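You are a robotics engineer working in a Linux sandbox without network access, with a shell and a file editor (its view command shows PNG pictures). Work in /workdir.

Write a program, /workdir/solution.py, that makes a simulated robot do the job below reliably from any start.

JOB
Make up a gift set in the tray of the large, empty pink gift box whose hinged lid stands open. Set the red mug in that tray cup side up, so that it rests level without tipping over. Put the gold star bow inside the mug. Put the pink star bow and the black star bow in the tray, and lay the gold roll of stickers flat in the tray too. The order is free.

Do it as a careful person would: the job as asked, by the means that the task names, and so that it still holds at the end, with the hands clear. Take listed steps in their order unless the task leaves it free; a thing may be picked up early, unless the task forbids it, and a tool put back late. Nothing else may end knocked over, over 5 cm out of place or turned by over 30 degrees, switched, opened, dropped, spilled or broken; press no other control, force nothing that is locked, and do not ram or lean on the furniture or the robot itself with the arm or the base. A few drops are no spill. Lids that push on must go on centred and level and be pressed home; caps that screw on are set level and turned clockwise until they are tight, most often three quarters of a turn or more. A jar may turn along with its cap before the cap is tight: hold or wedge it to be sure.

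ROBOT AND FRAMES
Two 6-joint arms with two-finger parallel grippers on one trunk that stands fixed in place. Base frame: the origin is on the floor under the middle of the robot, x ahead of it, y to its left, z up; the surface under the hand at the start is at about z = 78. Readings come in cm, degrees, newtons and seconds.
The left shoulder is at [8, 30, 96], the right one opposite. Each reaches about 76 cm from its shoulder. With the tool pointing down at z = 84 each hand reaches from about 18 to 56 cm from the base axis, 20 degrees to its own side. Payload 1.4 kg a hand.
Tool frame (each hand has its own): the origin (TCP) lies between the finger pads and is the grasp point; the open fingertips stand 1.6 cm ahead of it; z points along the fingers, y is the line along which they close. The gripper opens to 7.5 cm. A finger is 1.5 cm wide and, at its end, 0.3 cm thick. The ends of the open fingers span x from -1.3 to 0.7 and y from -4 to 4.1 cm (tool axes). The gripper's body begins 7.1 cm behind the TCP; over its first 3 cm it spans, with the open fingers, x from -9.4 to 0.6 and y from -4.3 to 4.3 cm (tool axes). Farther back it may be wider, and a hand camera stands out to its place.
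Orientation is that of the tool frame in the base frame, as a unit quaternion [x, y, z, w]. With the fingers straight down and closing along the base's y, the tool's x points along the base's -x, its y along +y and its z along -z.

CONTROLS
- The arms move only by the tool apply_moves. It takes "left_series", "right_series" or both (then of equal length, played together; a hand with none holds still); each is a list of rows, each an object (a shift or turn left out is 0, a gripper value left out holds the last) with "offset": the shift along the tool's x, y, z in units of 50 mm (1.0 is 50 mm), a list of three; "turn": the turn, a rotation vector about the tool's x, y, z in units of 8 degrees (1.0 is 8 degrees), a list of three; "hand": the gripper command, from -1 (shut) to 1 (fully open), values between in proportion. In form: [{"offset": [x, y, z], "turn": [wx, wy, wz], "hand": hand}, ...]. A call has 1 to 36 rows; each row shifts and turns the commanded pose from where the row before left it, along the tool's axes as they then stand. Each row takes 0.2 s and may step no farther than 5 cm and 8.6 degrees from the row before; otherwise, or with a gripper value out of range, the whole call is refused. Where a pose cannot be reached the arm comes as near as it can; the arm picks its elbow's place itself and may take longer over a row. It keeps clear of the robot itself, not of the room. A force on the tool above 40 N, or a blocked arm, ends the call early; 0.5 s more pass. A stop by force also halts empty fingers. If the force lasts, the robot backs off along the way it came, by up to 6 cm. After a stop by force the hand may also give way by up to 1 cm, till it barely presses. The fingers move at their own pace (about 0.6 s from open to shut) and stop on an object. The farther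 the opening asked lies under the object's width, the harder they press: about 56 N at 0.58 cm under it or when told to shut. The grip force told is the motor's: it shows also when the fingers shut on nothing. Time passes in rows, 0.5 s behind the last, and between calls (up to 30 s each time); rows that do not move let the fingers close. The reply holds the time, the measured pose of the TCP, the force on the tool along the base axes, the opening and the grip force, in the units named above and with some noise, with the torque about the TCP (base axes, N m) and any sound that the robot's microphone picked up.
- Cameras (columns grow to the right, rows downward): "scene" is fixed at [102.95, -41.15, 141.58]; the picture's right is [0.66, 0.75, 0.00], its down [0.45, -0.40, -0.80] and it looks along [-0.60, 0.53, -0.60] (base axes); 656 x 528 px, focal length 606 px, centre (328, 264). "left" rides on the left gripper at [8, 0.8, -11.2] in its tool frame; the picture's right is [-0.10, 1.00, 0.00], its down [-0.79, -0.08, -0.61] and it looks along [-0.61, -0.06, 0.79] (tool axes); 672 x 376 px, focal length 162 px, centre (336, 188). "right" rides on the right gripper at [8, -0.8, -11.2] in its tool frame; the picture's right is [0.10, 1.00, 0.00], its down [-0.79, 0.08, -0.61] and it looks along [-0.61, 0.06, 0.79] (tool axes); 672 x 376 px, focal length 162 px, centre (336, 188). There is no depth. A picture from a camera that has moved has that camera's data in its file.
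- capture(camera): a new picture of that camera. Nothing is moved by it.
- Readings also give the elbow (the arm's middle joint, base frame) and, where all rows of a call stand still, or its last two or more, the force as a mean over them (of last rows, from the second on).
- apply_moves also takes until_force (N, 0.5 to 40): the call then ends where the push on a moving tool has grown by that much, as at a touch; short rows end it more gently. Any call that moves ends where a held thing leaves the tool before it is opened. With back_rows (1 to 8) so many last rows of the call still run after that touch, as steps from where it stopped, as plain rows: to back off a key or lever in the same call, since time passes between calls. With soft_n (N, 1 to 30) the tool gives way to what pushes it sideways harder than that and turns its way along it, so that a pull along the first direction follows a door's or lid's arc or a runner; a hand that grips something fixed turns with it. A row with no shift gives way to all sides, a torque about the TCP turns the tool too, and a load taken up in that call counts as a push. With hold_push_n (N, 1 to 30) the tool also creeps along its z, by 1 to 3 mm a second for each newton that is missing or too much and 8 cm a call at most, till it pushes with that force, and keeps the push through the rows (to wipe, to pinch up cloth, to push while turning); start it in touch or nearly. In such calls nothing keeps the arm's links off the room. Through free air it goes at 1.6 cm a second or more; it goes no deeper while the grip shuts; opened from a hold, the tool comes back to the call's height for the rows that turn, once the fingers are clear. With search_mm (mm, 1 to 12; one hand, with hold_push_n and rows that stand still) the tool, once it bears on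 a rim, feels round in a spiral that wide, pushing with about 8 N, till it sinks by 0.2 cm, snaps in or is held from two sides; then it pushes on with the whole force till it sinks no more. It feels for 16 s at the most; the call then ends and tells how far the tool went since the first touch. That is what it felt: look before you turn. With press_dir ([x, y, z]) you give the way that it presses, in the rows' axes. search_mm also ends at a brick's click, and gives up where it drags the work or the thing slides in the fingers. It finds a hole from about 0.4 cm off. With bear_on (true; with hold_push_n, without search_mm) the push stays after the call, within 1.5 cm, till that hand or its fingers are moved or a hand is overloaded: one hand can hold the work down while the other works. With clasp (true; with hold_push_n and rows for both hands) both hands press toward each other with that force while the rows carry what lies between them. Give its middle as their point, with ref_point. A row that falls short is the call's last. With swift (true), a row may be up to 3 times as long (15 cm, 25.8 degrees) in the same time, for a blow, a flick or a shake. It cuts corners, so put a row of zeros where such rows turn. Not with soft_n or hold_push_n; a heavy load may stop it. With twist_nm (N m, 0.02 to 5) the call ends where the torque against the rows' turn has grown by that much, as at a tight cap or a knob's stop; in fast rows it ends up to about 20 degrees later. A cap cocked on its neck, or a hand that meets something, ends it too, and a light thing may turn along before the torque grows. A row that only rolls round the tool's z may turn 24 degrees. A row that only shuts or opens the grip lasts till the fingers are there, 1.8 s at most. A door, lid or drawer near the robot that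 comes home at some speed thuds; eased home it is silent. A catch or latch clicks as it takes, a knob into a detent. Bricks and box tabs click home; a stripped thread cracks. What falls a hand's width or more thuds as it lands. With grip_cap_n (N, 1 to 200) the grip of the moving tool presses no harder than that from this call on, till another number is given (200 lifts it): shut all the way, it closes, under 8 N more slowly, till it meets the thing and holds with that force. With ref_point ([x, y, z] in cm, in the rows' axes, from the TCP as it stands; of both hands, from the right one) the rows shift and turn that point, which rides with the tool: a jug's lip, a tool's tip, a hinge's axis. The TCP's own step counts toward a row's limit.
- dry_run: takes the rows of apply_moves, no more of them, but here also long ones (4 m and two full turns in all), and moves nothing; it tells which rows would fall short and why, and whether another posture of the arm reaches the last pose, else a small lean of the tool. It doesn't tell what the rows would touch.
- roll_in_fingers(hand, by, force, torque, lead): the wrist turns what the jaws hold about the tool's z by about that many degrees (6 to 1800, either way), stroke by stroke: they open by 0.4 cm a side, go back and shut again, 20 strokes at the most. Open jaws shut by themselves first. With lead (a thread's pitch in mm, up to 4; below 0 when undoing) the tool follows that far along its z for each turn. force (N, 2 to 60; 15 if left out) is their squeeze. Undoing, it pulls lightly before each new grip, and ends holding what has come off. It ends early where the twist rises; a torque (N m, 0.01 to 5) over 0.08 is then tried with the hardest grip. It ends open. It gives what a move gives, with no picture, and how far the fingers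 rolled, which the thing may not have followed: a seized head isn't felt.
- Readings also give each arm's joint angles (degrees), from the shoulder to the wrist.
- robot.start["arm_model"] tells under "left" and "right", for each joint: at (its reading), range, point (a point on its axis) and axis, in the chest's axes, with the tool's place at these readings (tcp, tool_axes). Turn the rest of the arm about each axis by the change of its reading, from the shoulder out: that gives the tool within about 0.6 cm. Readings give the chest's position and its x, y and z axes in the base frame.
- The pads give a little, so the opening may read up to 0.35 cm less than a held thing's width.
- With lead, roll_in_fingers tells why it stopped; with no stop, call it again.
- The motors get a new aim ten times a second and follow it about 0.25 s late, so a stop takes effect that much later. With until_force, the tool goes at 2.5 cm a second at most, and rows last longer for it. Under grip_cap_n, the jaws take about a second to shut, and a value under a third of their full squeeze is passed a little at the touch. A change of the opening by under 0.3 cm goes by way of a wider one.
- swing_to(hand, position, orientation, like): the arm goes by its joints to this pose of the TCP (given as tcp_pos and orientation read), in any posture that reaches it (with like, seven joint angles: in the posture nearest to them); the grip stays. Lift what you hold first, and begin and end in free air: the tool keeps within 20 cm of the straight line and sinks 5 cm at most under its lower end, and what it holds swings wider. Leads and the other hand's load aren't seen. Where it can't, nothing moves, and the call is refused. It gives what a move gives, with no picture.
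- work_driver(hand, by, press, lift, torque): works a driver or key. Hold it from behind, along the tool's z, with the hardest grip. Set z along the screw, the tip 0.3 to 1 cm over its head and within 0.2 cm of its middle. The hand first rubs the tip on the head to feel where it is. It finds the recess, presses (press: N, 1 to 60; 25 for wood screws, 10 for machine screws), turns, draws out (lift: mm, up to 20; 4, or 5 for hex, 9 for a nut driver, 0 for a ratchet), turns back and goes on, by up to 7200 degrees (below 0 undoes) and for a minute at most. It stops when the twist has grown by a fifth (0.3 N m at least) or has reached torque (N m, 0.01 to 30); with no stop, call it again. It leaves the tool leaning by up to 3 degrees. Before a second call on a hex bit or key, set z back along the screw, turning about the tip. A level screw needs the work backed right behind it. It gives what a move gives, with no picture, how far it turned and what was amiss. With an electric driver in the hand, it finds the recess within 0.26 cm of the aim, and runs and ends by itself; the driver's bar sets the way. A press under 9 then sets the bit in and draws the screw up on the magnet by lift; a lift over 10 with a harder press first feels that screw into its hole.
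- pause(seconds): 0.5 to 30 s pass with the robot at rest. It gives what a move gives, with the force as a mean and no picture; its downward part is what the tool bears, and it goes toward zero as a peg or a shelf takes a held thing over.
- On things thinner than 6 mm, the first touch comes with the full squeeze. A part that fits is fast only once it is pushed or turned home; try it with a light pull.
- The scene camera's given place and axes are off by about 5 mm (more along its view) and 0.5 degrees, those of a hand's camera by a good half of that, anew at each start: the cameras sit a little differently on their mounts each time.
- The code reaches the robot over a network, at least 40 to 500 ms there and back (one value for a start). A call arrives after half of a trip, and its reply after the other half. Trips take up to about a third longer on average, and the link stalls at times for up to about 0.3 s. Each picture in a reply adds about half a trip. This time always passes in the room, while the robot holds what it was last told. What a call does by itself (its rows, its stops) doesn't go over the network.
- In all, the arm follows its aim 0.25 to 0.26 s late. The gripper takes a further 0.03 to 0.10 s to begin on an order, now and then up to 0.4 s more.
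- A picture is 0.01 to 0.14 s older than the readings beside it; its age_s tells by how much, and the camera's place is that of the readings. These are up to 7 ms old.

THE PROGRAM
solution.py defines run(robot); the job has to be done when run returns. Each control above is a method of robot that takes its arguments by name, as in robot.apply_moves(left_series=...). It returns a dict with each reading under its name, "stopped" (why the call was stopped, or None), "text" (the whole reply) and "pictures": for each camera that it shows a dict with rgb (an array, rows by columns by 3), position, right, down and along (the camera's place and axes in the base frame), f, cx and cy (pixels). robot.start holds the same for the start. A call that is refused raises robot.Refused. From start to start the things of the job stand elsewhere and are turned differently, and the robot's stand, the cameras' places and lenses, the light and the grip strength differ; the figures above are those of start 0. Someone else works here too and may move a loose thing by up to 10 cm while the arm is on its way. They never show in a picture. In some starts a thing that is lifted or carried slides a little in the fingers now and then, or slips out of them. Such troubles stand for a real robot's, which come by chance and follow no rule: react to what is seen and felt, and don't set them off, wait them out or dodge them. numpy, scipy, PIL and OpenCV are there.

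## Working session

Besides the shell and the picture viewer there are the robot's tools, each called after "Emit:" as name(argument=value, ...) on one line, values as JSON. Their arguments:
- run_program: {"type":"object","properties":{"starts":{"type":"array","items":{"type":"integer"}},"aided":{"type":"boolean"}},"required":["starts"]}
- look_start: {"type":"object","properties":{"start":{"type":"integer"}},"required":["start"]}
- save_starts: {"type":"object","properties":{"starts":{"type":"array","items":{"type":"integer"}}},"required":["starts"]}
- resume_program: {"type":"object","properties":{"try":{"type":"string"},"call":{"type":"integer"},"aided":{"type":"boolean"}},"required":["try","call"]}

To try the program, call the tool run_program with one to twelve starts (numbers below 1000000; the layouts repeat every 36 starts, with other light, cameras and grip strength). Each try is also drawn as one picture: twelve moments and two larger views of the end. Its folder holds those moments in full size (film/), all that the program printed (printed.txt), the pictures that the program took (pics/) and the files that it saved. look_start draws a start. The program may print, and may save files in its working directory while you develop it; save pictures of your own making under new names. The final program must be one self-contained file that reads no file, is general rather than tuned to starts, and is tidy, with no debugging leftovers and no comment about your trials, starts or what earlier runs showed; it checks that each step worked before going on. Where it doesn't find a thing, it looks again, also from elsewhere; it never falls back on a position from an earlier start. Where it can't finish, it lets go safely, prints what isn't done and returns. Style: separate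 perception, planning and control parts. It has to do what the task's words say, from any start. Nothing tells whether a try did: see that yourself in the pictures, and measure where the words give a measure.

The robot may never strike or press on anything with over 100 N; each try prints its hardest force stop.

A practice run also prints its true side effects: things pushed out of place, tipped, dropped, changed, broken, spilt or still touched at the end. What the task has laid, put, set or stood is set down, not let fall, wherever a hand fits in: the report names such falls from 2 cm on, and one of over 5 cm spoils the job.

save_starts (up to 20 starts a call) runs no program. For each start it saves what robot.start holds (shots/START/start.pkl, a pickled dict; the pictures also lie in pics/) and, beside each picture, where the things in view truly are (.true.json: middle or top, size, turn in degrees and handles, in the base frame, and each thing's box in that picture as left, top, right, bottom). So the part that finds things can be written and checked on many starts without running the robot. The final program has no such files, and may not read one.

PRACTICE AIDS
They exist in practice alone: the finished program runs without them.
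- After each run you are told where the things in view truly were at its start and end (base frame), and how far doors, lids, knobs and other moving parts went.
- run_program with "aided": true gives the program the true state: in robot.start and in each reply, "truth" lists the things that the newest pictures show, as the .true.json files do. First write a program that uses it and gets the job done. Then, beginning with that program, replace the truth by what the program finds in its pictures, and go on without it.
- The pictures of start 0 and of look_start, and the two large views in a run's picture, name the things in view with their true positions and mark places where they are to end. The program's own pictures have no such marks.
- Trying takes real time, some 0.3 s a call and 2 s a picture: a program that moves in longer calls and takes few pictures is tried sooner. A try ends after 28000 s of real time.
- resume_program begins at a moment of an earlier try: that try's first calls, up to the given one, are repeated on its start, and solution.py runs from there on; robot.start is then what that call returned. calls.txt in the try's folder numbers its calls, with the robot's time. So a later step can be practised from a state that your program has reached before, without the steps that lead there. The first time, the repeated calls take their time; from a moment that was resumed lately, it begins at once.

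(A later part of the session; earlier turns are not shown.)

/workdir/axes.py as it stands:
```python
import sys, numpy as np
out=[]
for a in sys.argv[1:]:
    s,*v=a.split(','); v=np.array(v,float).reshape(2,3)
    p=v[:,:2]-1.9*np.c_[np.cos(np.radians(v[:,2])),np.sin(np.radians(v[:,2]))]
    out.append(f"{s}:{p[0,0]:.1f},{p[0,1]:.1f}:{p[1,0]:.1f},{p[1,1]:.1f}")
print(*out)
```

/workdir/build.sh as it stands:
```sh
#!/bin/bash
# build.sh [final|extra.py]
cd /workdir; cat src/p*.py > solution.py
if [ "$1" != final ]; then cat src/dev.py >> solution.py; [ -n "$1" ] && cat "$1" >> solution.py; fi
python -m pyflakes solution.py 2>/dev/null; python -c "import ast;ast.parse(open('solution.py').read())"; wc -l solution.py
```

View /workdir/v/inmug.png

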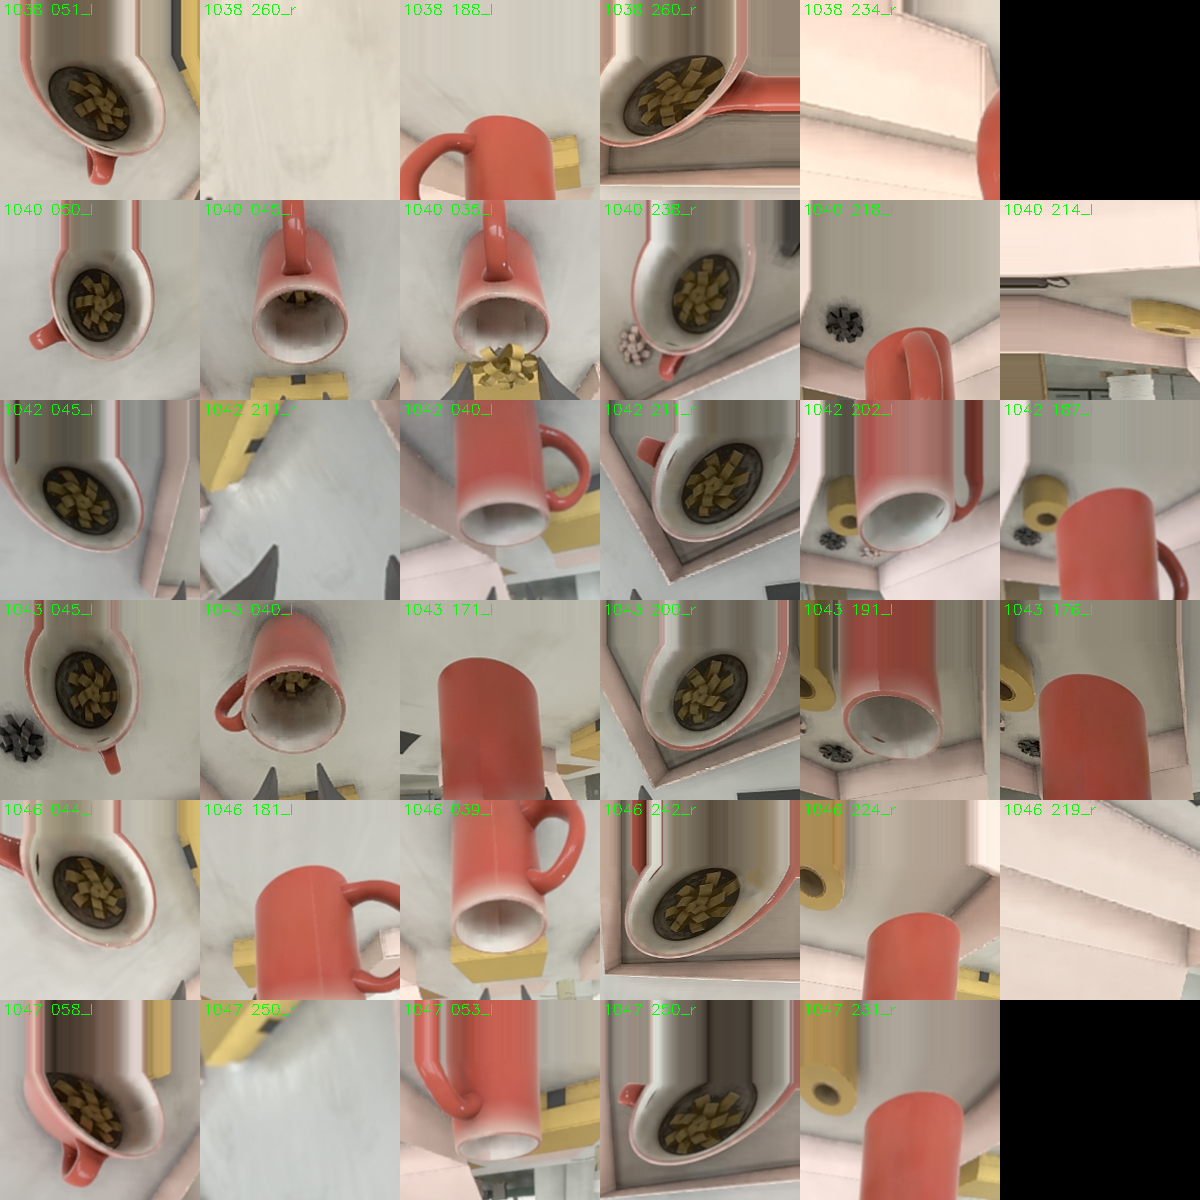

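View /workdir/runs/058_start1045/film.png

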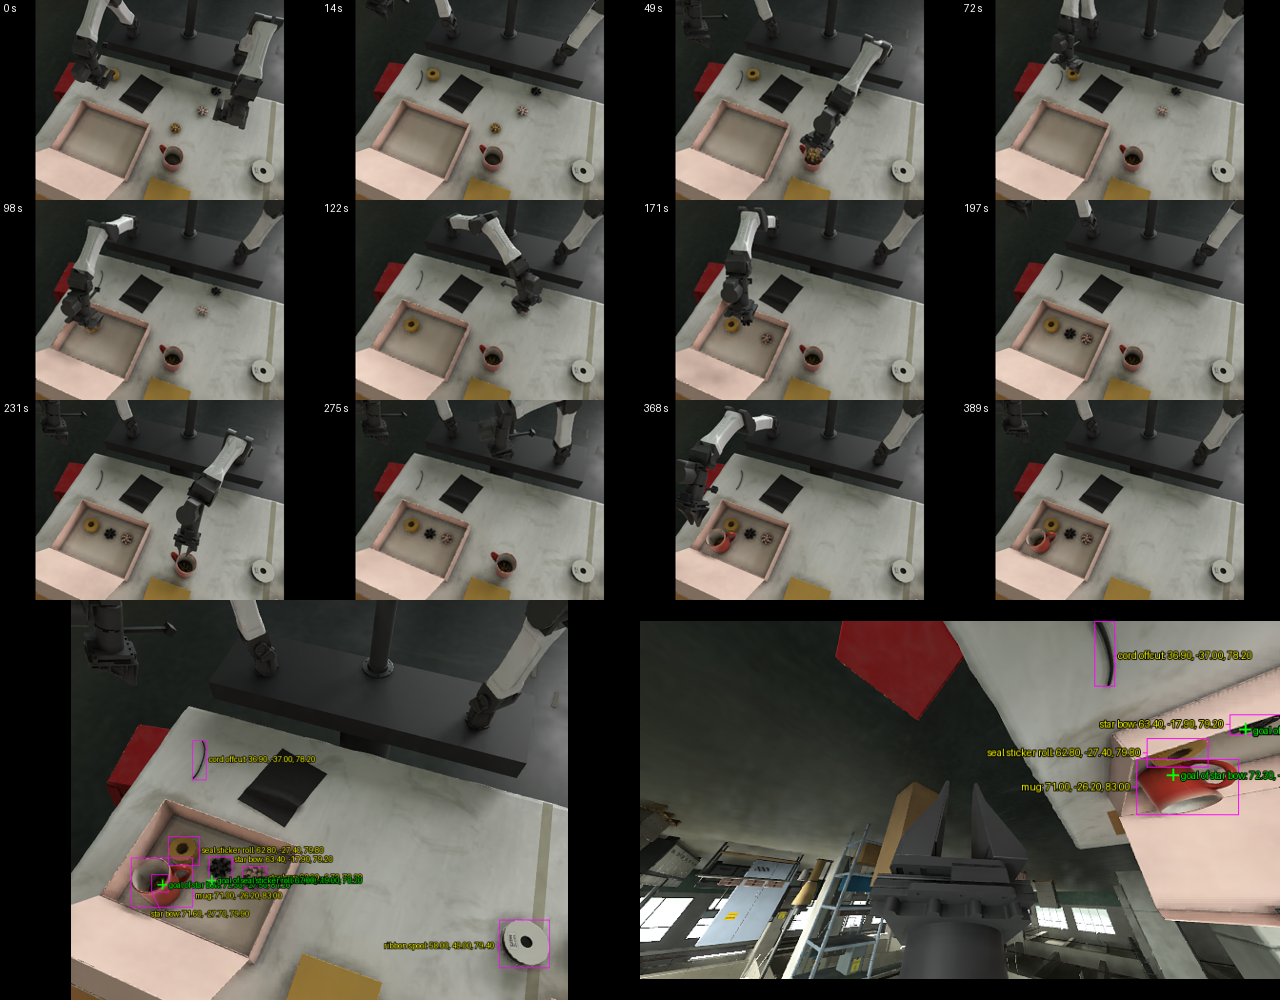

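Emit:
run_program(starts=[1048,1049,1050,1051,1052,1053,1054,1055,1056,1057,1058,1059])

```text
start 1048: the program ran to its end; ended at 260 s after 172 calls; force stops 0; side effects: none; picture: runs/059_start1048/film.png
truly, at the start (base frame, cm): mug middle [67.0, -20.1, 82.7], turned 64.0 degrees; pink large magnetic gift box tray top [51.6, -57.3, 78.2], turned -137.0 degrees; star bow middle [64.1, 3.0, 78.9], turned -150.0 degrees; star bow middle [58.0, -26.6, 78.9], turned -50.0 degrees; star bow middle [37.7, -14.2, 78.9], turned -1.0 degrees; seal sticker roll middle [26.7, -44.5, 79.5], turned 52.0 degrees; black rag middle [34.9, -32.1, 78.2]; cord offcut middle [17.6, -48.7, 78.2]; large magnetic gift box middle [51.6, -57.3, 81.5], turned -137.0 degrees
truly, at the end (base frame, cm): mug middle [57.3, -60.0, 83.0], turned 27.0 degrees; pink large magnetic gift box tray top [51.6, -57.3, 78.2], turned -137.0 degrees; star bow middle [56.2, -60.7, 79.9], turned 149.0 degrees; star bow middle [55.7, -47.8, 79.2], turned -94.0 degrees; star bow middle [50.1, -54.6, 79.2], turned -59.0 degrees; seal sticker roll middle [40.7, -57.9, 79.8], turned 9.0 degrees; cord offcut middle [17.6, -48.7, 78.2]; large magnetic gift box middle [51.6, -57.3, 81.5], turned -137.0 degrees; black rag middle [34.9, -32.1, 78.2]; pink large magnetic gift box lid middle [65.8, -72.5, 96.8], turned to 125.0 degrees (shut 0.0, open 125.0); pink large magnetic gift box ribbon tab middle [68.2, -75.0, 106.4], turned to -124.6 degrees (shut -150.0, open 150.0)
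truly, parts that move: pink large magnetic gift box lid turns from 0 (shut) to 125 (open) degrees: 125 at the start, 125 to 125 on the way, 125 at the end; pink large magnetic gift box ribbon tab turns from -150 (shut) to 150 (open) degrees: -124.6 at the start, -124.6 to -124.6 on the way, -124.6 at the end; gold magnetic gift box lid turns from 0 (shut) to 125 (open) degrees: -0 at the start, -0 to -0 on the way, -0 at the end; pink sliding gift box ribbon tab turns from -150 (shut) to 150 (open) degrees: -0 at the start, -0 to -0 on the way, -0 at the end; pink sliding gift box drawer slides from 0 (shut) to 100 (open) mm: -0 at the start, -0 to -0 on the way, -0 at the end; gold magnetic gift box ribbon tab turns from -150 (shut) to 150 (open) degrees: 0 at the start, 0 to 0 on the way, 0 at the end
The gift set is made up.

start 1049: the program ran to its end; ended at 311 s after 197 calls; force stops 0; side effects: none; picture: runs/059_start1049/film.png
truly, at the start (base frame, cm): mug middle [64.1, 25.0, 82.7], turned -157.0 degrees; pink large magnetic gift box tray top [67.0, -9.0, 78.2], turned -92.0 degrees; star bow middle [37.1, 35.7, 78.9], turned 104.0 degrees; star bow middle [46.6, 15.8, 78.9], turned -68.0 degrees; star bow middle [36.1, 21.6, 78.9], turned 96.0 degrees; seal sticker roll middle [45.7, -21.5, 79.5], turned 176.0 degrees; cord offcut middle [36.9, -27.0, 78.2]; black rag middle [37.4, -3.0, 78.2]; large magnetic gift box middle [67.0, -9.0, 81.5], turned -92.0 degrees; ribbon spool middle [58.0, 59.0, 79.4], turned -164.0 degrees; gold magnetic gift box ribbon tab middle [75.8, 25.0, 79.3], turned to 0.0 degrees (shut -150.0, open 150.0); gold magnetic gift box lid middle [80.8, 25.0, 82.9], turned to -0.0 degrees (shut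 0.0, open 125.0); magnetic gift box middle [82.0, 25.0, 80.5], turned -90.0 degrees
truly, at the end (base frame, cm): mug middle [62.8, 1.4, 83.0], turned -161.0 degrees; pink large magnetic gift box tray top [67.0, -9.0, 78.2], turned -92.0 degrees; star bow middle [64.6, 1.9, 79.9], turned 81.0 degrees; star bow middle [73.3, -18.4, 79.2], turned -106.0 degrees; star bow middle [61.9, -18.2, 79.2], turned 48.0 degrees; seal sticker roll middle [61.5, -8.6, 79.8], turned 165.0 degrees; ribbon spool middle [58.0, 59.0, 79.4], turned -164.0 degrees; cord offcut middle [36.9, -27.0, 78.2]; sliding gift box middle [56.0, 75.0, 80.2], turned -180.0 degrees
truly, parts that move: gold magnetic gift box ribbon tab turns from -150 (shut) to 150 (open) degrees: 0 at the start, 0 to 0 on the way, 0 at the end; gold magnetic gift box lid turns from 0 (shut) to 125 (open) degrees: -0 at the start, -0 to -0 on the way, -0 at the end; pink magnetic gift box ribbon tab turns from -150 (shut) to 150 (open) degrees: 0 at the start, 0 to 0 on the way, 0 at the end; pink sliding gift box ribbon tab turns from -150 (shut) to 150 (open) degrees: -0 at the start, -0 to -0 on the way, -0 at the end; pink sliding gift box drawer slides from 0 (shut) to 100 (open) mm: -0 at the start, -0 to -0 on the way, -0 at the end; pink large magnetic gift box lid turns from 0 (shut) to 125 (open) degrees: 125 at the start, 125 to 125 on the way, 125 at the end; pink large magnetic gift box ribbon tab turns from -150 (shut) to 150 (open) degrees: -124.6 at the start, -124.6 to -124.6 on the way, -124.6 at the end; pink magnetic gift box lid turns from 0 (shut) to 125 (open) degrees: -0 at the start, -0 to -0 on the way, -0 at the end
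The gift set is made up.

start 1050: the program ran to its end; ended at 304 s after 210 calls; force stops 0; side effects: none; picture: runs/059_start1050/film.png
truly, at the start (base frame, cm): mug middle [57.4, 20.8, 82.7], turned 98.0 degrees; pink large magnetic gift box tray top [67.0, -14.0, 78.2], turned -92.0 degrees; star bow middle [37.9, 36.8, 78.9], turned 97.0 degrees; star bow middle [47.1, 4.7, 78.9], turned 83.0 degrees; star bow middle [22.6, 24.6, 79.0], turned -58.0 degrees; seal sticker roll middle [26.3, -24.4, 79.5], turned -122.0 degrees; cord offcut middle [36.9, -32.0, 78.2]; black rag middle [37.4, -8.0, 78.2]; ribbon spool middle [58.0, 54.0, 79.4], turned -164.0 degrees; large magnetic gift box middle [67.0, -14.0, 81.5], turned -92.0 degrees; gold magnetic gift box ribbon tab middle [75.8, 20.0, 79.3], turned to 0.0 degrees (shut -150.0, open 150.0); pink sliding gift box ribbon tab middle [78.4, 44.0, 80.3], turned to -0.0 degrees (shut -150.0, open 150.0); gold magnetic gift box lid middle [80.8, 20.0, 82.9], turned to -0.0 degrees (shut 0.0, open 125.0); sliding gift box middle [56.0, 70.0, 80.2], turned -180.0 degrees; magnetic gift box middle [82.0, 20.0, 80.5], turned -90.0 degrees
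truly, at the end (base frame, cm): mug middle [62.6, -2.7, 83.0], turned 23.0 degrees; pink large magnetic gift box tray top [67.0, -14.0, 78.2], turned -92.0 degrees; star bow middle [73.1, -23.7, 79.2], turned 49.0 degrees; star bow middle [60.6, -23.3, 79.2], turned -176.0 degrees; seal sticker roll middle [62.7, -13.8, 79.8], turned 178.0 degrees; cord offcut middle [36.9, -32.0, 78.2]
truly, parts that move: gold magnetic gift box ribbon tab turns from -150 (shut) to 150 (open) degrees: 0 at the start, 0 to 0 on the way, 0 at the end; pink sliding gift box ribbon tab turns from -150 (shut) to 150 (open) degrees: -0 at the start, -0 to -0 on the way, -0 at the end; gold magnetic gift box lid turns from 0 (shut) to 125 (open) degrees: -0 at the start, -0 to -0 on the way, -0 at the end; pink magnetic gift box ribbon tab turns from -150 (shut) to 150 (open) degrees: 0 at the start, 0 to 0 on the way, 0 at the end; pink sliding gift box drawer slides from 0 (shut) to 100 (open) mm: -0 at the start, -0 to -0 on the way, -0 at the end; pink large magnetic gift box lid turns from 0 (shut) to 125 (open) degrees: 125 at the start, 125 to 125 on the way, 125 at the end; pink magnetic gift box lid turns from 0 (shut) to 125 (open) degrees: -0 at the start, -0 to -0 on the way, -0 at the end; pink large magnetic gift box ribbon tab turns from -150 (shut) to 150 (open) degrees: -124.6 at the start, -124.6 to -124.6 on the way, -124.6 at the end
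The gift set is made up.

start 1051: the program ran to its end; ended at 454 s after 283 calls; force stops 0; side effects: none; picture: runs/059_start1051/film.png
truly, at the start (base frame, cm): mug middle [61.1, 20.3, 82.7], turned -104.0 degrees; pink large magnetic gift box tray top [72.0, -9.0, 78.2], turned -92.0 degrees; star bow middle [49.9, 38.1, 78.9], turned -76.0 degrees; star bow middle [44.2, 27.1, 78.9], turned 60.0 degrees; star bow middle [33.2, 15.2, 78.9], turned 108.0 degrees; seal sticker roll middle [51.6, -17.6, 79.5], turned 124.0 degrees; cord offcut middle [41.9, -27.0, 78.2]; black rag middle [42.4, -3.0, 78.2]; ribbon spool middle [63.0, 59.0, 79.4], turned -164.0 degrees; large magnetic gift box middle [72.0, -9.0, 81.5], turned -92.0 degrees; gold magnetic gift box ribbon tab middle [80.8, 25.0, 79.3], turned to 0.0 degrees (shut -150.0, open 150.0)
truly, at the end (base frame, cm): mug middle [65.5, 0.9, 83.0], turned -128.0 degrees; pink large magnetic gift box tray top [72.0, -9.0, 78.2], turned -92.0 degrees; star bow middle [66.8, 2.3, 79.9], turned -41.0 degrees; star bow middle [64.5, -13.9, 79.2], turned -36.0 degrees; star bow middle [69.0, -19.8, 79.2], turned 38.0 degrees; seal sticker roll middle [68.1, -7.7, 79.8], turned 156.0 degrees; cord offcut middle [41.9, -27.0, 78.2]; ribbon spool middle [63.0, 59.0, 79.4], turned -164.0 degrees; sliding gift box middle [61.0, 75.0, 80.2], turned -180.0 degrees
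truly, parts that move: gold magnetic gift box ribbon tab turns from -150 (shut) to 150 (open) degrees: 0 at the start, 0 to 0 on the way, 0 at the end; gold magnetic gift box lid turns from 0 (shut) to 125 (open) degrees: -0 at the start, -0 to -0 on the way, -0 at the end; pink sliding gift box drawer slides from 0 (shut) to 100 (open) mm: -0 at the start, -0 to -0 on the way, -0 at the end; pink sliding gift box ribbon tab turns from -150 (shut) to 150 (open) degrees: -0 at the start, -0 to -0 on the way, -0 at the end; pink large magnetic gift box lid turns from 0 (shut) to 125 (open) degrees: 125 at the start, 125 to 125 on the way, 125 at the end; pink large magnetic gift box ribbon tab turns from -150 (shut) to 150 (open) degrees: -124.6 at the start, -124.6 to -124.6 on the way, -124.6 at the end
Setback: the gold roll of stickers met something on its way down
Setback: the gold roll of stickers met something on its way down
Setback: the gold roll of stickers met something on its way down
The gift set is made up.

start 1052: the program ran to its end; ended at 324 s after 185 calls; force stops 0; side effects: none; picture: runs/059_start1052/film.png
truly, at the start (base frame, cm): mug middle [52.1, 15.5, 82.7], turned -65.0 degrees; pink large magnetic gift box tray top [62.0, -14.0, 78.2], turned -92.0 degrees; star bow middle [29.6, 29.4, 78.9], turned -9.0 degrees; star bow middle [30.2, 12.8, 78.9], turned -113.0 degrees; star bow middle [18.8, 14.3, 78.9], turned -105.0 degrees; seal sticker roll middle [29.9, -23.7, 79.5], turned -167.0 degrees; cord offcut middle [31.9, -32.0, 78.2]; black rag middle [32.4, -8.0, 78.2]; ribbon spool middle [53.0, 54.0, 79.4], turned -164.0 degrees; large magnetic gift box middle [62.0, -14.0, 81.5], turned -92.0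 degrees; gold magnetic gift box ribbon tab middle [70.8, 20.0, 79.3], turned to 0.0 degrees (shut -150.0, open 150.0); pink sliding gift box ribbon tab middle [73.4, 44.0, 80.3], turned to -0.0 degrees (shut -150.0, open 150.0); gold magnetic gift box lid middle [75.8, 20.0, 82.9], turned to -0.0 degrees (shut 0.0, open 125.0); magnetic gift box middle [77.0, 20.0, 80.5], turned -90.0 degrees; sliding gift box middle [51.0, 70.0, 80.2], turned -180.0 degrees; pink sliding gift box drawer middle [80.8, 44.0, 79.8], slid to -0.0 (shut 0.0, open 10.0)
truly, at the end (base frame, cm): mug middle [57.7, -3.6, 83.0], turned -17.0 degrees; pink large magnetic gift box tray top [62.0, -14.0, 78.2], turned -92.0 degrees; star bow middle [70.0, -22.3, 79.2], turned -160.0 degrees; star bow middle [54.5, -23.1, 79.2], turned -106.0 degrees; seal sticker roll middle [58.1, -12.4, 79.8], turned 179.0 degrees; ribbon spool middle [53.0, 54.0, 79.4], turned -164.0 degrees; cord offcut middle [31.9, -32.0, 78.2]
truly, parts that move: gold magnetic gift box ribbon tab turns from -150 (shut) to 150 (open) degrees: 0 at the start, 0 to 0 on the way, 0 at the end; pink sliding gift box ribbon tab turns from -150 (shut) to 150 (open) degrees: -0 at the start, -0 to -0 on the way, -0 at the end; gold magnetic gift box lid turns from 0 (shut) to 125 (open) degrees: -0 at the start, -0 to -0 on the way, -0 at the end; pink sliding gift box drawer slides from 0 (shut) to 100 (open) mm: -0 at the start, -0 to -0 on the way, -0 at the end; pink magnetic gift box ribbon tab turns from -150 (shut) to 150 (open) degrees: 0 at the start, 0 to 0 on the way, 0 at the end; pink magnetic gift box lid turns from 0 (shut) to 125 (open) degrees: -0 at the start, -0 to -0 on the way, -0 at the end; pink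 large magnetic gift box lid turns from 0 (shut) to 125 (open) degrees: 125 at the start, 125 to 125 on the way, 125 at the end; pink large magnetic gift box ribbon tab turns from -150 (shut) to 150 (open) degrees: -124.6 at the start, -124.7 to -124.6 on the way, -124.7 at the end
The gift set is made up.

start 1053: the program ran to its end; ended at 327 s after 226 calls; force stops 0; side effects: none; picture: runs/059_start1053/film.png
truly, at the start (base frame, cm): mug middle [68.2, 11.4, 82.7], turned -12.0 degrees; star bow middle [48.2, 26.7, 78.9], turned -3.0 degrees; star bow middle [47.2, 1.4, 78.9], turned 101.0 degrees; star bow middle [35.8, 20.6, 78.9], turned 178.0 degrees; seal sticker roll middle [49.4, -32.3, 79.5], turned -128.0 degrees; cord offcut middle [46.9, -42.0, 78.2]; black rag middle [47.4, -18.0, 78.2]; ribbon spool middle [68.0, 44.0, 79.4], turned -164.0 degrees; large magnetic gift box middle [77.0, -24.0, 81.5], turned -92.0 degrees; sliding gift box middle [66.0, 60.0, 80.2], turned -180.0 degrees
truly, at the end (base frame, cm): mug middle [72.7, -13.2, 83.0], turned -4.0 degrees; star bow middle [74.3, -20.2, 79.2], turned 64.0 degrees; star bow middle [72.3, -27.3, 79.2], turned 117.0 degrees; seal sticker roll middle [72.5, -35.0, 79.8], turned -149.0 degrees; cord offcut middle [46.9, -42.0, 78.2]; sliding gift box middle [66.0, 60.0, 80.2], turned -180.0 degrees; ribbon spool middle [68.0, 44.0, 79.4], turned -164.0 degrees; black rag middle [47.4, -18.0, 78.2]
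truly, parts that move: gold magnetic gift box ribbon tab turns from -150 (shut) to 150 (open) degrees: 0 at the start, 0 to 0 on the way, 0 at the end; pink magnetic gift box ribbon tab turns from -150 (shut) to 150 (open) degrees: 0 at the start, 0 to 0 on the way, 0 at the end; pink sliding gift box ribbon tab turns from -150 (shut) to 150 (open) degrees: -0 at the start, -0 to -0 on the way, -0 at the end; gold magnetic gift box lid turns from 0 (shut) to 125 (open) degrees: -0 at the start, -0 to -0 on the way, -0 at the end; pink sliding gift box drawer slides from 0 (shut) to 100 (open) mm: -0 at the start, -0 to -0 on the way, -0 at the end; pink large magnetic gift box lid turns from 0 (shut) to 125 (open) degrees: 125 at the start, 125 to 125 on the way, 125 at the end; pink magnetic gift box lid turns from 0 (shut) to 125 (open) degrees: -0 at the start, -0 to -0 on the way, -0 at the end; pink large magnetic gift box ribbon tab turns from -150 (shut) to 150 (open) degrees: -124.6 at the start, -124.6 to -124.6 on the way, -124.6 at the end
Setback: the pink star bow is not where it was
The gift set is made up.

start 1054: the program ran to its end; ended at 261 s after 179 calls; force stops 0; side effects: none; picture: runs/059_start1054/film.png
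truly, at the start (base frame, cm): mug middle [50.5, 24.7, 82.7], turned 77.0 degrees; pink large magnetic gift box tray top [67.0, -4.0, 78.2], turned -92.0 degrees; star bow middle [38.1, 39.8, 78.9], turned -115.0 degrees; star bow middle [38.4, 18.8, 78.9], turned 27.0 degrees; star bow middle [27.9, 28.4, 78.9], turned -162.0 degrees; seal sticker roll middle [47.4, -26.4, 79.5], turned -105.0 degrees; cord offcut middle [36.9, -22.0, 78.2]; black rag middle [37.4, 2.0, 78.2]; gold magnetic gift box ribbon tab middle [75.8, 30.0, 79.3], turned to 0.0 degrees (shut -150.0, open 150.0); large magnetic gift box middle [67.0, -4.0, 81.5], turned -92.0 degrees; ribbon spool middle [58.0, 64.0, 79.4], turned -164.0 degrees; gold magnetic gift box lid middle [80.8, 30.0, 82.9], turned to -0.0 degrees (shut 0.0, open 125.0); magnetic gift box middle [82.0, 30.0, 80.5], turned -90.0 degrees
truly, at the end (base frame, cm): mug middle [61.7, 5.5, 83.0], turned 49.0 degrees; pink large magnetic gift box tray top [67.0, -4.0, 78.2], turned -92.0 degrees; star bow middle [59.8, 4.2, 79.9], turned -164.0 degrees; star bow middle [62.5, -13.1, 79.2], turned -32.0 degrees; star bow middle [62.7, -4.5, 79.2], turned 133.0 degrees; seal sticker roll middle [69.9, -7.2, 79.8], turned -69.0 degrees; cord offcut middle [36.9, -22.0, 78.2]
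truly, parts that move: gold magnetic gift box ribbon tab turns from -150 (shut) to 150 (open) degrees: 0 at the start, 0 to 0 on the way, 0 at the end; gold magnetic gift box lid turns from 0 (shut) to 125 (open) degrees: -0 at the start, -0 to -0 on the way, -0 at the end; pink large magnetic gift box lid turns from 0 (shut) to 125 (open) degrees: 125 at the start, 125 to 125 on the way, 125 at the end; pink sliding gift box ribbon tab turns from -150 (shut) to 150 (open) degrees: -0 at the start, -0 to -0 on the way, -0 at the end; pink large magnetic gift box ribbon tab turns from -150 (shut) to 150 (open) degrees: -124.6 at the start, -124.6 to -124.6 on the way, -124.6 at the end; pink sliding gift box drawer slides from 0 (shut) to 100 (open) mm: -0 at the start, -0 to -0 on the way, -0 at the end
The gift set is made up.

start 1055: the program ran to its end; ended at 340 s after 187 calls; force stops 0; side effects: none; picture: runs/059_start1055/film.png
truly, at the start (base frame, cm): mug middle [62.8, 17.2, 82.7], turned -45.0 degrees; pink large magnetic gift box tray top [67.0, -14.0, 78.2], turned -92.0 degrees; star bow middle [47.4, 21.8, 78.9], turned 42.0 degrees; star bow middle [27.5, 19.8, 78.9], turned -134.0 degrees; star bow middle [38.5, 20.0, 78.9], turned 78.0 degrees; seal sticker roll middle [40.3, -26.4, 79.5], turned -82.0 degrees; cord offcut middle [36.9, -32.0, 78.2]; black rag middle [37.4, -8.0, 78.2]; ribbon spool middle [58.0, 54.0, 79.4], turned -164.0 degrees; large magnetic gift box middle [67.0, -14.0, 81.5], turned -92.0 degrees; gold magnetic gift box ribbon tab middle [75.8, 20.0, 79.3], turned to 0.0 degrees (shut -150.0, open 150.0); pink sliding gift box ribbon tab middle [78.4, 44.0, 80.3], turned to -0.0 degrees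 (shut -150.0, open 150.0); gold magnetic gift box lid middle [80.8, 20.0, 82.9], turned to -0.0 degrees (shut 0.0, open 125.0); sliding gift box middle [56.0, 70.0, 80.2], turned -180.0 degrees; magnetic gift box middle [82.0, 20.0, 80.5], turned -90.0 degrees
truly, at the end (base frame, cm): mug middle [61.6, -4.5, 83.0], turned -57.0 degrees; pink large magnetic gift box tray top [67.0, -14.0, 78.2], turned -92.0 degrees; star bow middle [62.5, -23.0, 79.2], turned 167.0 degrees; star bow middle [62.5, -14.6, 79.2], turned 19.0 degrees; seal sticker roll middle [73.1, -21.5, 79.8], turned -101.0 degrees; cord offcut middle [36.9, -32.0, 78.2]; ribbon spool middle [58.0, 54.0, 79.4], turned -164.0 degrees; sliding gift box middle [56.0, 70.0, 80.2], turned -180.0 degrees; pink magnetic gift box ribbon tab middle [68.3, 68.0, 79.6], turned to 0.0 degrees (shut -150.0, open 150.0)
truly, parts that move: gold magnetic gift box ribbon tab turns from -150 (shut) to 150 (open) degrees: 0 at the start, 0 to 0 on the way, 0 at the end; pink sliding gift box ribbon tab turns from -150 (shut) to 150 (open) degrees: -0 at the start, -0 to -0 on the way, -0 at the end; gold magnetic gift box lid turns from 0 (shut) to 125 (open) degrees: -0 at the start, -0 to -0 on the way, -0 at the end; pink sliding gift box drawer slides from 0 (shut) to 100 (open) mm: -0 at the start, -0 to -0 on the way, -0 at the end; pink large magnetic gift box lid turns from 0 (shut) to 125 (open) degrees: 125 at the start, 125 to 125 on the way, 125 at the end; pink large magnetic gift box ribbon tab turns from -150 (shut) to 150 (open) degrees: -124.6 at the start, -124.6 to -124.6 on the way, -124.6 at the end; pink magnetic gift box lid turns from 0 (shut) to 125 (open) degrees: -0 at the start,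 -0 to -0 on the way, -0 at the end; pink magnetic gift box ribbon tab turns from -150 (shut) to 150 (open) degrees: 0 at the start, 0 to 0 on the way, 0 at the end
The gift set is made up.

start 1056: the program ran to its end; ended at 298 s after 187 calls; force stops 0; side effects: none; picture: runs/059_start1056/film.png
truly, at the start (base frame, cm): mug middle [68.3, 22.1, 82.7], turned 56.0 degrees; pink large magnetic gift box tray top [72.0, -9.0, 78.2], turned -92.0 degrees; star bow middle [54.2, 19.2, 78.9], turned 138.0 degrees; star bow middle [44.2, 14.9, 78.9], turned 74.0 degrees; star bow middle [36.6, 28.1, 78.9], turned -101.0 degrees; seal sticker roll middle [49.2, -19.9, 79.5], turned -91.0 degrees; cord offcut middle [41.9, -27.0, 78.2]; black rag middle [42.4, -3.0, 78.2]; ribbon spool middle [63.0, 59.0, 79.4], turned -164.0 degrees; large magnetic gift box middle [72.0, -9.0, 81.5], turned -92.0 degrees; gold magnetic gift box ribbon tab middle [80.8, 25.0, 79.3], turned to 0.0 degrees (shut -150.0, open 150.0)
truly, at the end (base frame, cm): mug middle [67.7, 2.1, 83.0], turned 25.0 degrees; pink large magnetic gift box tray top [72.0, -9.0, 78.2], turned -92.0 degrees; star bow middle [66.4, 1.5, 79.9], turned 120.0 degrees; star bow middle [69.1, -19.6, 79.2], turned 14.0 degrees; star bow middle [63.5, -13.6, 79.2], turned -169.0 degrees; seal sticker roll middle [68.7, -7.2, 79.8], turned -81.0 degrees; cord offcut middle [41.9, -27.0, 78.2]; ribbon spool middle [63.0, 59.0, 79.4], turned -164.0 degrees
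truly, parts that move: gold magnetic gift box ribbon tab turns from -150 (shut) to 150 (open) degrees: 0 at the start, 0 to 0 on the way, 0 at the end; gold magnetic gift box lid turns from 0 (shut) to 125 (open) degrees: -0 at the start, -0 to -0 on the way, -0 at the end; pink sliding gift box ribbon tab turns from -150 (shut) to 150 (open) degrees: -0 at the start, -0 to -0 on the way, -0 at the end; pink sliding gift box drawer slides from 0 (shut) to 100 (open) mm: -0 at the start, -0 to -0 on the way, -0 at the end; pink large magnetic gift box lid turns from 0 (shut) to 125 (open) degrees: 125 at the start, 125 to 125 on the way, 125 at the end; pink large magnetic gift box ribbon tab turns from -150 (shut) to 150 (open) degrees: -124.6 at the start, -124.8 to -124.6 on the way, -124.8 at the end
The gift set is made up.

start 1057: the program ran to its end; ended at 325 s after 223 calls; force stops 0; side effects: none; picture: runs/059_start1057/film.png
truly, at the start (base frame, cm): mug middle [67.9, 24.7, 82.7], turned -39.0 degrees; pink large magnetic gift box tray top [72.0, -9.0, 78.2], turned -92.0 degrees; star bow middle [42.4, 39.0, 78.9], turned 179.0 degrees; star bow middle [47.7, 21.9, 78.9], turned -19.0 degrees; star bow middle [27.8, 13.5, 78.9], turned 113.0 degrees; seal sticker roll middle [42.2, -20.9, 79.5], turned 147.0 degrees; cord offcut middle [41.9, -27.0, 78.2]; black rag middle [42.4, -3.0, 78.2]; ribbon spool middle [63.0, 59.0, 79.4], turned -164.0 degrees; large magnetic gift box middle [72.0, -9.0, 81.5], turned -92.0 degrees; gold magnetic gift box ribbon tab middle [80.8, 25.0, 79.3], turned to 0.0 degrees (shut -150.0, open 150.0)
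truly, at the end (base frame, cm): mug middle [67.9, 1.2, 83.0], turned -33.0 degrees; pink large magnetic gift box tray top [71.9, -9.1, 78.2], turned -92.0 degrees; star bow middle [66.9, 2.3, 79.9], turned 173.0 degrees; star bow middle [64.7, -21.3, 79.2], turned -168.0 degrees; star bow middle [69.1, -15.9, 79.2], turned 70.0 degrees; seal sticker roll middle [67.7, -7.4, 79.8], turned 136.0 degrees; cord offcut middle [41.9, -27.0, 78.2]; ribbon spool middle [63.0, 59.0, 79.4], turned -164.0 degrees; sliding gift box middle [61.0, 75.0, 80.2], turned -180.0 degrees
truly, parts that move: gold magnetic gift box ribbon tab turns from -150 (shut) to 150 (open) degrees: 0 at the start, 0 to 0 on the way, 0 at the end; pink sliding gift box ribbon tab turns from -150 (shut) to 150 (open) degrees: -0 at the start, -0 to -0 on the way, -0 at the end; gold magnetic gift box lid turns from 0 (shut) to 125 (open) degrees: -0 at the start, -0 to -0 on the way, -0 at the end; pink sliding gift box drawer slides from 0 (shut) to 100 (open) mm: -0 at the start, -0 to -0 on the way, -0 at the end; pink large magnetic gift box lid turns from 0 (shut) to 125 (open) degrees: 125 at the start, 125 to 125 on the way, 125 at the end; pink large magnetic gift box ribbon tab turns from -150 (shut) to 150 (open) degrees: -124.6 at the start, -125.3 to -124.6 on the way, -125.3 at the end
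Setback: the right arm was stopped: stopped in row 7 (right hand): the held thing left the tool; the commanded pose is now the measured one
The gift set is made up.

start 1058: the program ran to its end; ended at 309 s after 221 calls; force stops 0; side effects: none; picture: runs/059_start1058/film.png
truly, at the start (base frame, cm): mug middle [72.9, 5.5, 82.7], turned 170.0 degrees; pink large magnetic gift box tray top [72.0, -19.0, 78.2], turned -92.0 degrees; star bow middle [49.3, 24.2, 78.9], turned 54.0 degrees; star bow middle [43.1, 13.6, 78.9], turned 102.0 degrees; star bow middle [33.8, 22.5, 78.9], turned -106.0 degrees; seal sticker roll middle [53.4, -40.2, 79.5], turned 17.0 degrees; cord offcut middle [41.9, -37.0, 78.2]; black rag middle [42.4, -13.0, 78.2]; ribbon spool middle [63.0, 49.0, 79.4], turned -164.0 degrees; large magnetic gift box middle [72.0, -19.0, 81.5], turned -92.0 degrees; sliding gift box middle [61.0, 65.0, 80.2], turned -180.0 degrees
truly, at the end (base frame, cm): mug middle [72.2, -22.7, 83.0], turned 77.0 degrees; pink large magnetic gift box tray top [72.0, -19.0, 78.2], turned -92.0 degrees; star bow middle [64.4, -29.4, 79.2], turned 54.0 degrees; star bow middle [67.7, -16.9, 79.2], turned -175.0 degrees; seal sticker roll middle [68.2, -9.1, 79.8], turned 9.0 degrees; cord offcut middle [41.9, -37.0, 78.2]; sliding gift box middle [61.0, 65.0, 80.2], turned -180.0 degrees; ribbon spool middle [63.0, 49.0, 79.4], turned -164.0 degrees; smoothing block middle [61.0, 82.0, 79.1], turned -100.0 degrees
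truly, parts that move: gold magnetic gift box lid turns from 0 (shut) to 125 (open) degrees: -0 at the start, -0 to -0 on the way, -0 at the end; gold magnetic gift box ribbon tab turns from -150 (shut) to 150 (open) degrees: 0 at the start, 0 to 0 on the way, 0 at the end; pink sliding gift box ribbon tab turns from -150 (shut) to 150 (open) degrees: -0 at the start, -0 to -0 on the way, -0 at the end; pink sliding gift box drawer slides from 0 (shut) to 100 (open) mm: -0 at the start, -0 to -0 on the way, -0 at the end; pink large magnetic gift box lid turns from 0 (shut) to 125 (open) degrees: 125 at the start, 125 to 125 on the way, 125 at the end; pink large magnetic gift box ribbon tab turns from -150 (shut) to 150 (open) degrees: -124.6 at the start, -124.6 to -124.6 on the way, -124.6 at the end
The gift set is made up.

start 1059: the program ran to its end; ended at 297 s after 178 calls; force stops 0; side effects: none; picture: runs/059_start1059/film.png
truly, at the start (base frame, cm): mug middle [73.2, -15.2, 82.7], turned 154.0 degrees; pink large magnetic gift box tray top [77.0, -44.0, 78.2], turned -92.0 degrees; star bow middle [51.9, 4.3, 78.9], turned -41.0 degrees; star bow middle [55.9, -16.9, 78.9], turned 94.0 degrees; star bow middle [36.9, -23.7, 78.9], turned 21.0 degrees; seal sticker roll middle [47.6, -52.0, 79.5], turned -65.0 degrees; black rag middle [47.4, -38.0, 78.2]; sliding gift box middle [66.0, 40.0, 80.2], turned -180.0 degrees; ribbon spool middle [68.0, 24.0, 79.4], turned -164.0 degrees; cord offcut middle [46.9, -62.0, 78.2]; smoothing block middle [66.0, 57.0, 79.1], turned -100.0 degrees; pink magnetic gift box ribbon tab middle [78.3, 38.0, 79.6], turned to 0.0 degrees (shut -150.0, open 150.0); large magnetic gift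 box middle [77.0, -44.0, 81.5], turned -92.0 degrees
truly, at the end (base frame, cm): mug middle [69.3, -52.8, 83.0], turned 120.0 degrees; pink large magnetic gift box tray top [77.0, -44.0, 78.2], turned -92.0 degrees; star bow middle [70.6, -54.6, 79.9], turned -97.0 degrees; star bow middle [70.9, -37.6, 79.2], turned 64.0 degrees; star bow middle [74.8, -31.7, 79.2], turned 27.0 degrees; seal sticker roll middle [72.9, -45.2, 79.8], turned -29.0 degrees; cord offcut middle [46.9, -62.0, 78.2]; black rag middle [47.4, -38.0, 78.2]; smoothing block middle [66.0, 57.0, 79.1], turned -100.0 degrees; sliding gift box middle [66.0, 40.0, 80.2], turned -180.0 degrees
truly, parts that move: pink magnetic gift box ribbon tab turns from -150 (shut) to 150 (open) degrees: 0 at the start, 0 to 0 on the way, 0 at the end; gold magnetic gift box ribbon tab turns from -150 (shut) to 150 (open) degrees: 0 at the start, 0 to 0 on the way, 0 at the end; pink sliding gift box ribbon tab turns from -150 (shut) to 150 (open) degrees: -0 at the start, -0 to -0 on the way, -0 at the end; gold magnetic gift box lid turns from 0 (shut) to 125 (open) degrees: -0 at the start, -0 to -0 on the way, -0 at the end; pink large magnetic gift box lid turns from 0 (shut) to 125 (open) degrees: 125 at the start, 125 to 125 on the way, 125 at the end; pink sliding gift box drawer slides from 0 (shut) to 100 (open) mm: -0 at the start, -0 to -0 on the way, -0 at the end; pink large magnetic gift box ribbon tab turns from -150 (shut) to 150 (open) degrees: -124.6 at the start, -124.6 to -124.6 on the way, -124.6 at the end
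Setback: the pink star bow is not where it was
The gift set is made up.
```

```bash
cd /workdir && python3 inmug.py 059 $(python3 axes.py 1050,57.4,20.8,98,62.6,-2.7,23 1052,52.1,15.5,-65,57.7,-3.6,-17 1053,68.2,11.4,-12,72.7,-13.2,-4 1055,62.8,17.2,-45,61.6,-4.5,-57 1058,72.9,5.5,170,72.2,-22.7,77) && python3 -c "
import cv2,numpy as np
im=cv2.imread('v/inmug.png'); cv2.imwrite('v/inmug.png',np.hstack([im[k:k+200,600:800] for k in range(0,im.shape[0],200)]))"; sed -n 52,56p runs/059_start1051/calls.txt | cut -c1-200; grep -n "left the tool" runs/059_start1057/calls.txt | cut -c1-200
```

```text
52 77.2 s apply_moves
53 78.1 s apply_moves
54 79.1 s apply_moves
55 80.5 s apply_moves
56 81.4 s apply_moves
```

View /workdir/v/inmug.png

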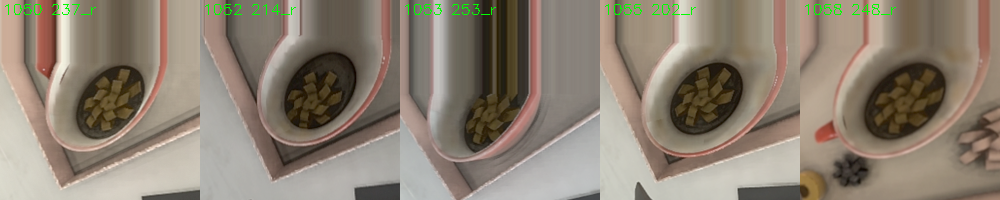

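View /workdir/runs/059_start1051/film.png

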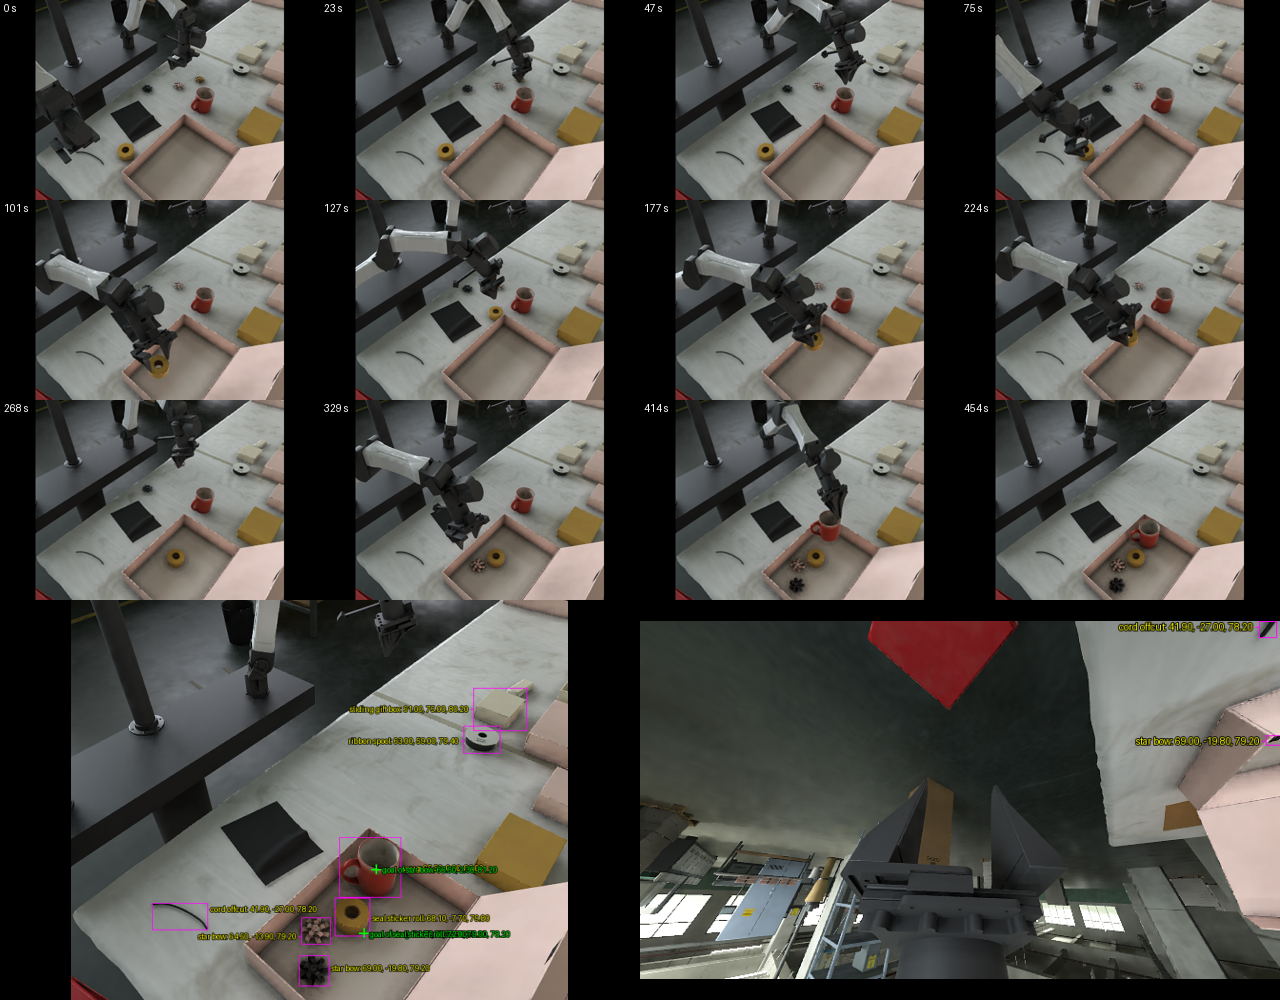

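```bash
cd /workdir && ./build.sh
```

```text
2605 solution.py
```

Emit:
run_program(starts=[1051,1057], aided=true)

```text
start 1051: the program ran to its end; ended at 309 s after 195 calls; force stops 0; side effects: none; picture: runs/060_start1051/film.png
truly, at the start (base frame, cm): mug middle [61.1, 20.3, 82.7], turned -104.0 degrees; pink large magnetic gift box tray top [72.0, -9.0, 78.2], turned -92.0 degrees; star bow middle [49.9, 38.1, 78.9], turned -76.0 degrees; star bow middle [44.2, 27.1, 78.9], turned 60.0 degrees; star bow middle [33.2, 15.2, 78.9], turned 108.0 degrees; seal sticker roll middle [51.6, -17.6, 79.5], turned 124.0 degrees; cord offcut middle [41.9, -27.0, 78.2]; black rag middle [42.4, -3.0, 78.2]; ribbon spool middle [63.0, 59.0, 79.4], turned -164.0 degrees; large magnetic gift box middle [72.0, -9.0, 81.5], turned -92.0 degrees; gold magnetic gift box ribbon tab middle [80.8, 25.0, 79.3], turned to 0.0 degrees (shut -150.0, open 150.0)
truly, at the end (base frame, cm): mug middle [65.1, 1.2, 83.0], turned -129.0 degrees; pink large magnetic gift box tray top [72.0, -9.0, 78.2], turned -92.0 degrees; star bow middle [66.1, 2.3, 79.9], turned -146.0 degrees; star bow middle [69.4, -7.0, 79.2], turned -10.0 degrees; star bow middle [65.2, -12.5, 79.2], turned 63.0 degrees; seal sticker roll middle [69.1, -19.0, 79.8], turned 80.0 degrees; cord offcut middle [41.9, -27.0, 78.2]; ribbon spool middle [63.0, 59.0, 79.4], turned -164.0 degrees; sliding gift box middle [61.0, 75.0, 80.2], turned -180.0 degrees
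truly, parts that move: gold magnetic gift box ribbon tab turns from -150 (shut) to 150 (open) degrees: 0 at the start, 0 to 0 on the way, 0 at the end; gold magnetic gift box lid turns from 0 (shut) to 125 (open) degrees: -0 at the start, -0 to -0 on the way, -0 at the end; pink sliding gift box drawer slides from 0 (shut) to 100 (open) mm: -0 at the start, -0 to -0 on the way, -0 at the end; pink sliding gift box ribbon tab turns from -150 (shut) to 150 (open) degrees: -0 at the start, -0 to -0 on the way, -0 at the end; pink large magnetic gift box lid turns from 0 (shut) to 125 (open) degrees: 125 at the start, 125 to 125 on the way, 125 at the end; pink large magnetic gift box ribbon tab turns from -150 (shut) to 150 (open) degrees: -124.6 at the start, -124.6 to -124.6 on the way, -124.6 at the end
The gift set is made up.

start 1057: the program ran to its end; ended at 283 s after 193 calls; force stops 0; side effects: none; picture: runs/060_start1057/film.png
truly, at the start (base frame, cm): mug middle [67.9, 24.7, 82.7], turned -39.0 degrees; pink large magnetic gift box tray top [72.0, -9.0, 78.2], turned -92.0 degrees; star bow middle [42.4, 39.0, 78.9], turned 179.0 degrees; star bow middle [47.7, 21.9, 78.9], turned -19.0 degrees; star bow middle [27.8, 13.5, 78.9], turned 113.0 degrees; seal sticker roll middle [42.2, -20.9, 79.5], turned 147.0 degrees; cord offcut middle [41.9, -27.0, 78.2]; black rag middle [42.4, -3.0, 78.2]; ribbon spool middle [63.0, 59.0, 79.4], turned -164.0 degrees; large magnetic gift box middle [72.0, -9.0, 81.5], turned -92.0 degrees; gold magnetic gift box ribbon tab middle [80.8, 25.0, 79.3], turned to 0.0 degrees (shut -150.0, open 150.0)
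truly, at the end (base frame, cm): mug middle [66.9, 0.4, 83.0], turned -53.0 degrees; pink large magnetic gift box tray top [72.0, -9.0, 78.2], turned -92.0 degrees; star bow middle [65.8, 1.8, 79.9], turned 143.0 degrees; star bow middle [65.3, -14.2, 79.2], turned -121.0 degrees; star bow middle [69.8, -8.4, 79.2], turned 69.0 degrees; seal sticker roll middle [69.0, -18.8, 79.8], turned 121.0 degrees; cord offcut middle [41.9, -27.0, 78.2]; ribbon spool middle [63.0, 59.0, 79.4], turned -164.0 degrees; sliding gift box middle [61.0, 75.0, 80.2], turned -180.0 degrees
truly, parts that move: gold magnetic gift box ribbon tab turns from -150 (shut) to 150 (open) degrees: 0 at the start, 0 to 0 on the way, 0 at the end; pink sliding gift box ribbon tab turns from -150 (shut) to 150 (open) degrees: -0 at the start, -0 to -0 on the way, -0 at the end; gold magnetic gift box lid turns from 0 (shut) to 125 (open) degrees: -0 at the start, -0 to -0 on the way, -0 at the end; pink sliding gift box drawer slides from 0 (shut) to 100 (open) mm: -0 at the start, -0 to -0 on the way, -0 at the end; pink large magnetic gift box lid turns from 0 (shut) to 125 (open) degrees: 125 at the start, 125 to 125 on the way, 125 at the end; pink large magnetic gift box ribbon tab turns from -150 (shut) to 150 (open) degrees: -124.6 at the start, -124.6 to -124.6 on the way, -124.6 at the end
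The gift set is made up.
```

```bash
cd /workdir && cp final_v4.py solution.py; grep -B9 "met something" runs/060_start1051/log.txt | grep -v "truth\|LOOK" | sed -E 's/ +/ /g' | cut -c1-150 | head -32; echo; grep -B14 -A4 "left the tool;" runs/060_start1057/log.txt | grep -v truth | sed -E 's/twist.*grip/grip/; s/\|.*//; s/\] \[[^]]*\] F/] F/; s/ +/ /g' | cut -c1-150 | head -20
```

```text
(no output)
```

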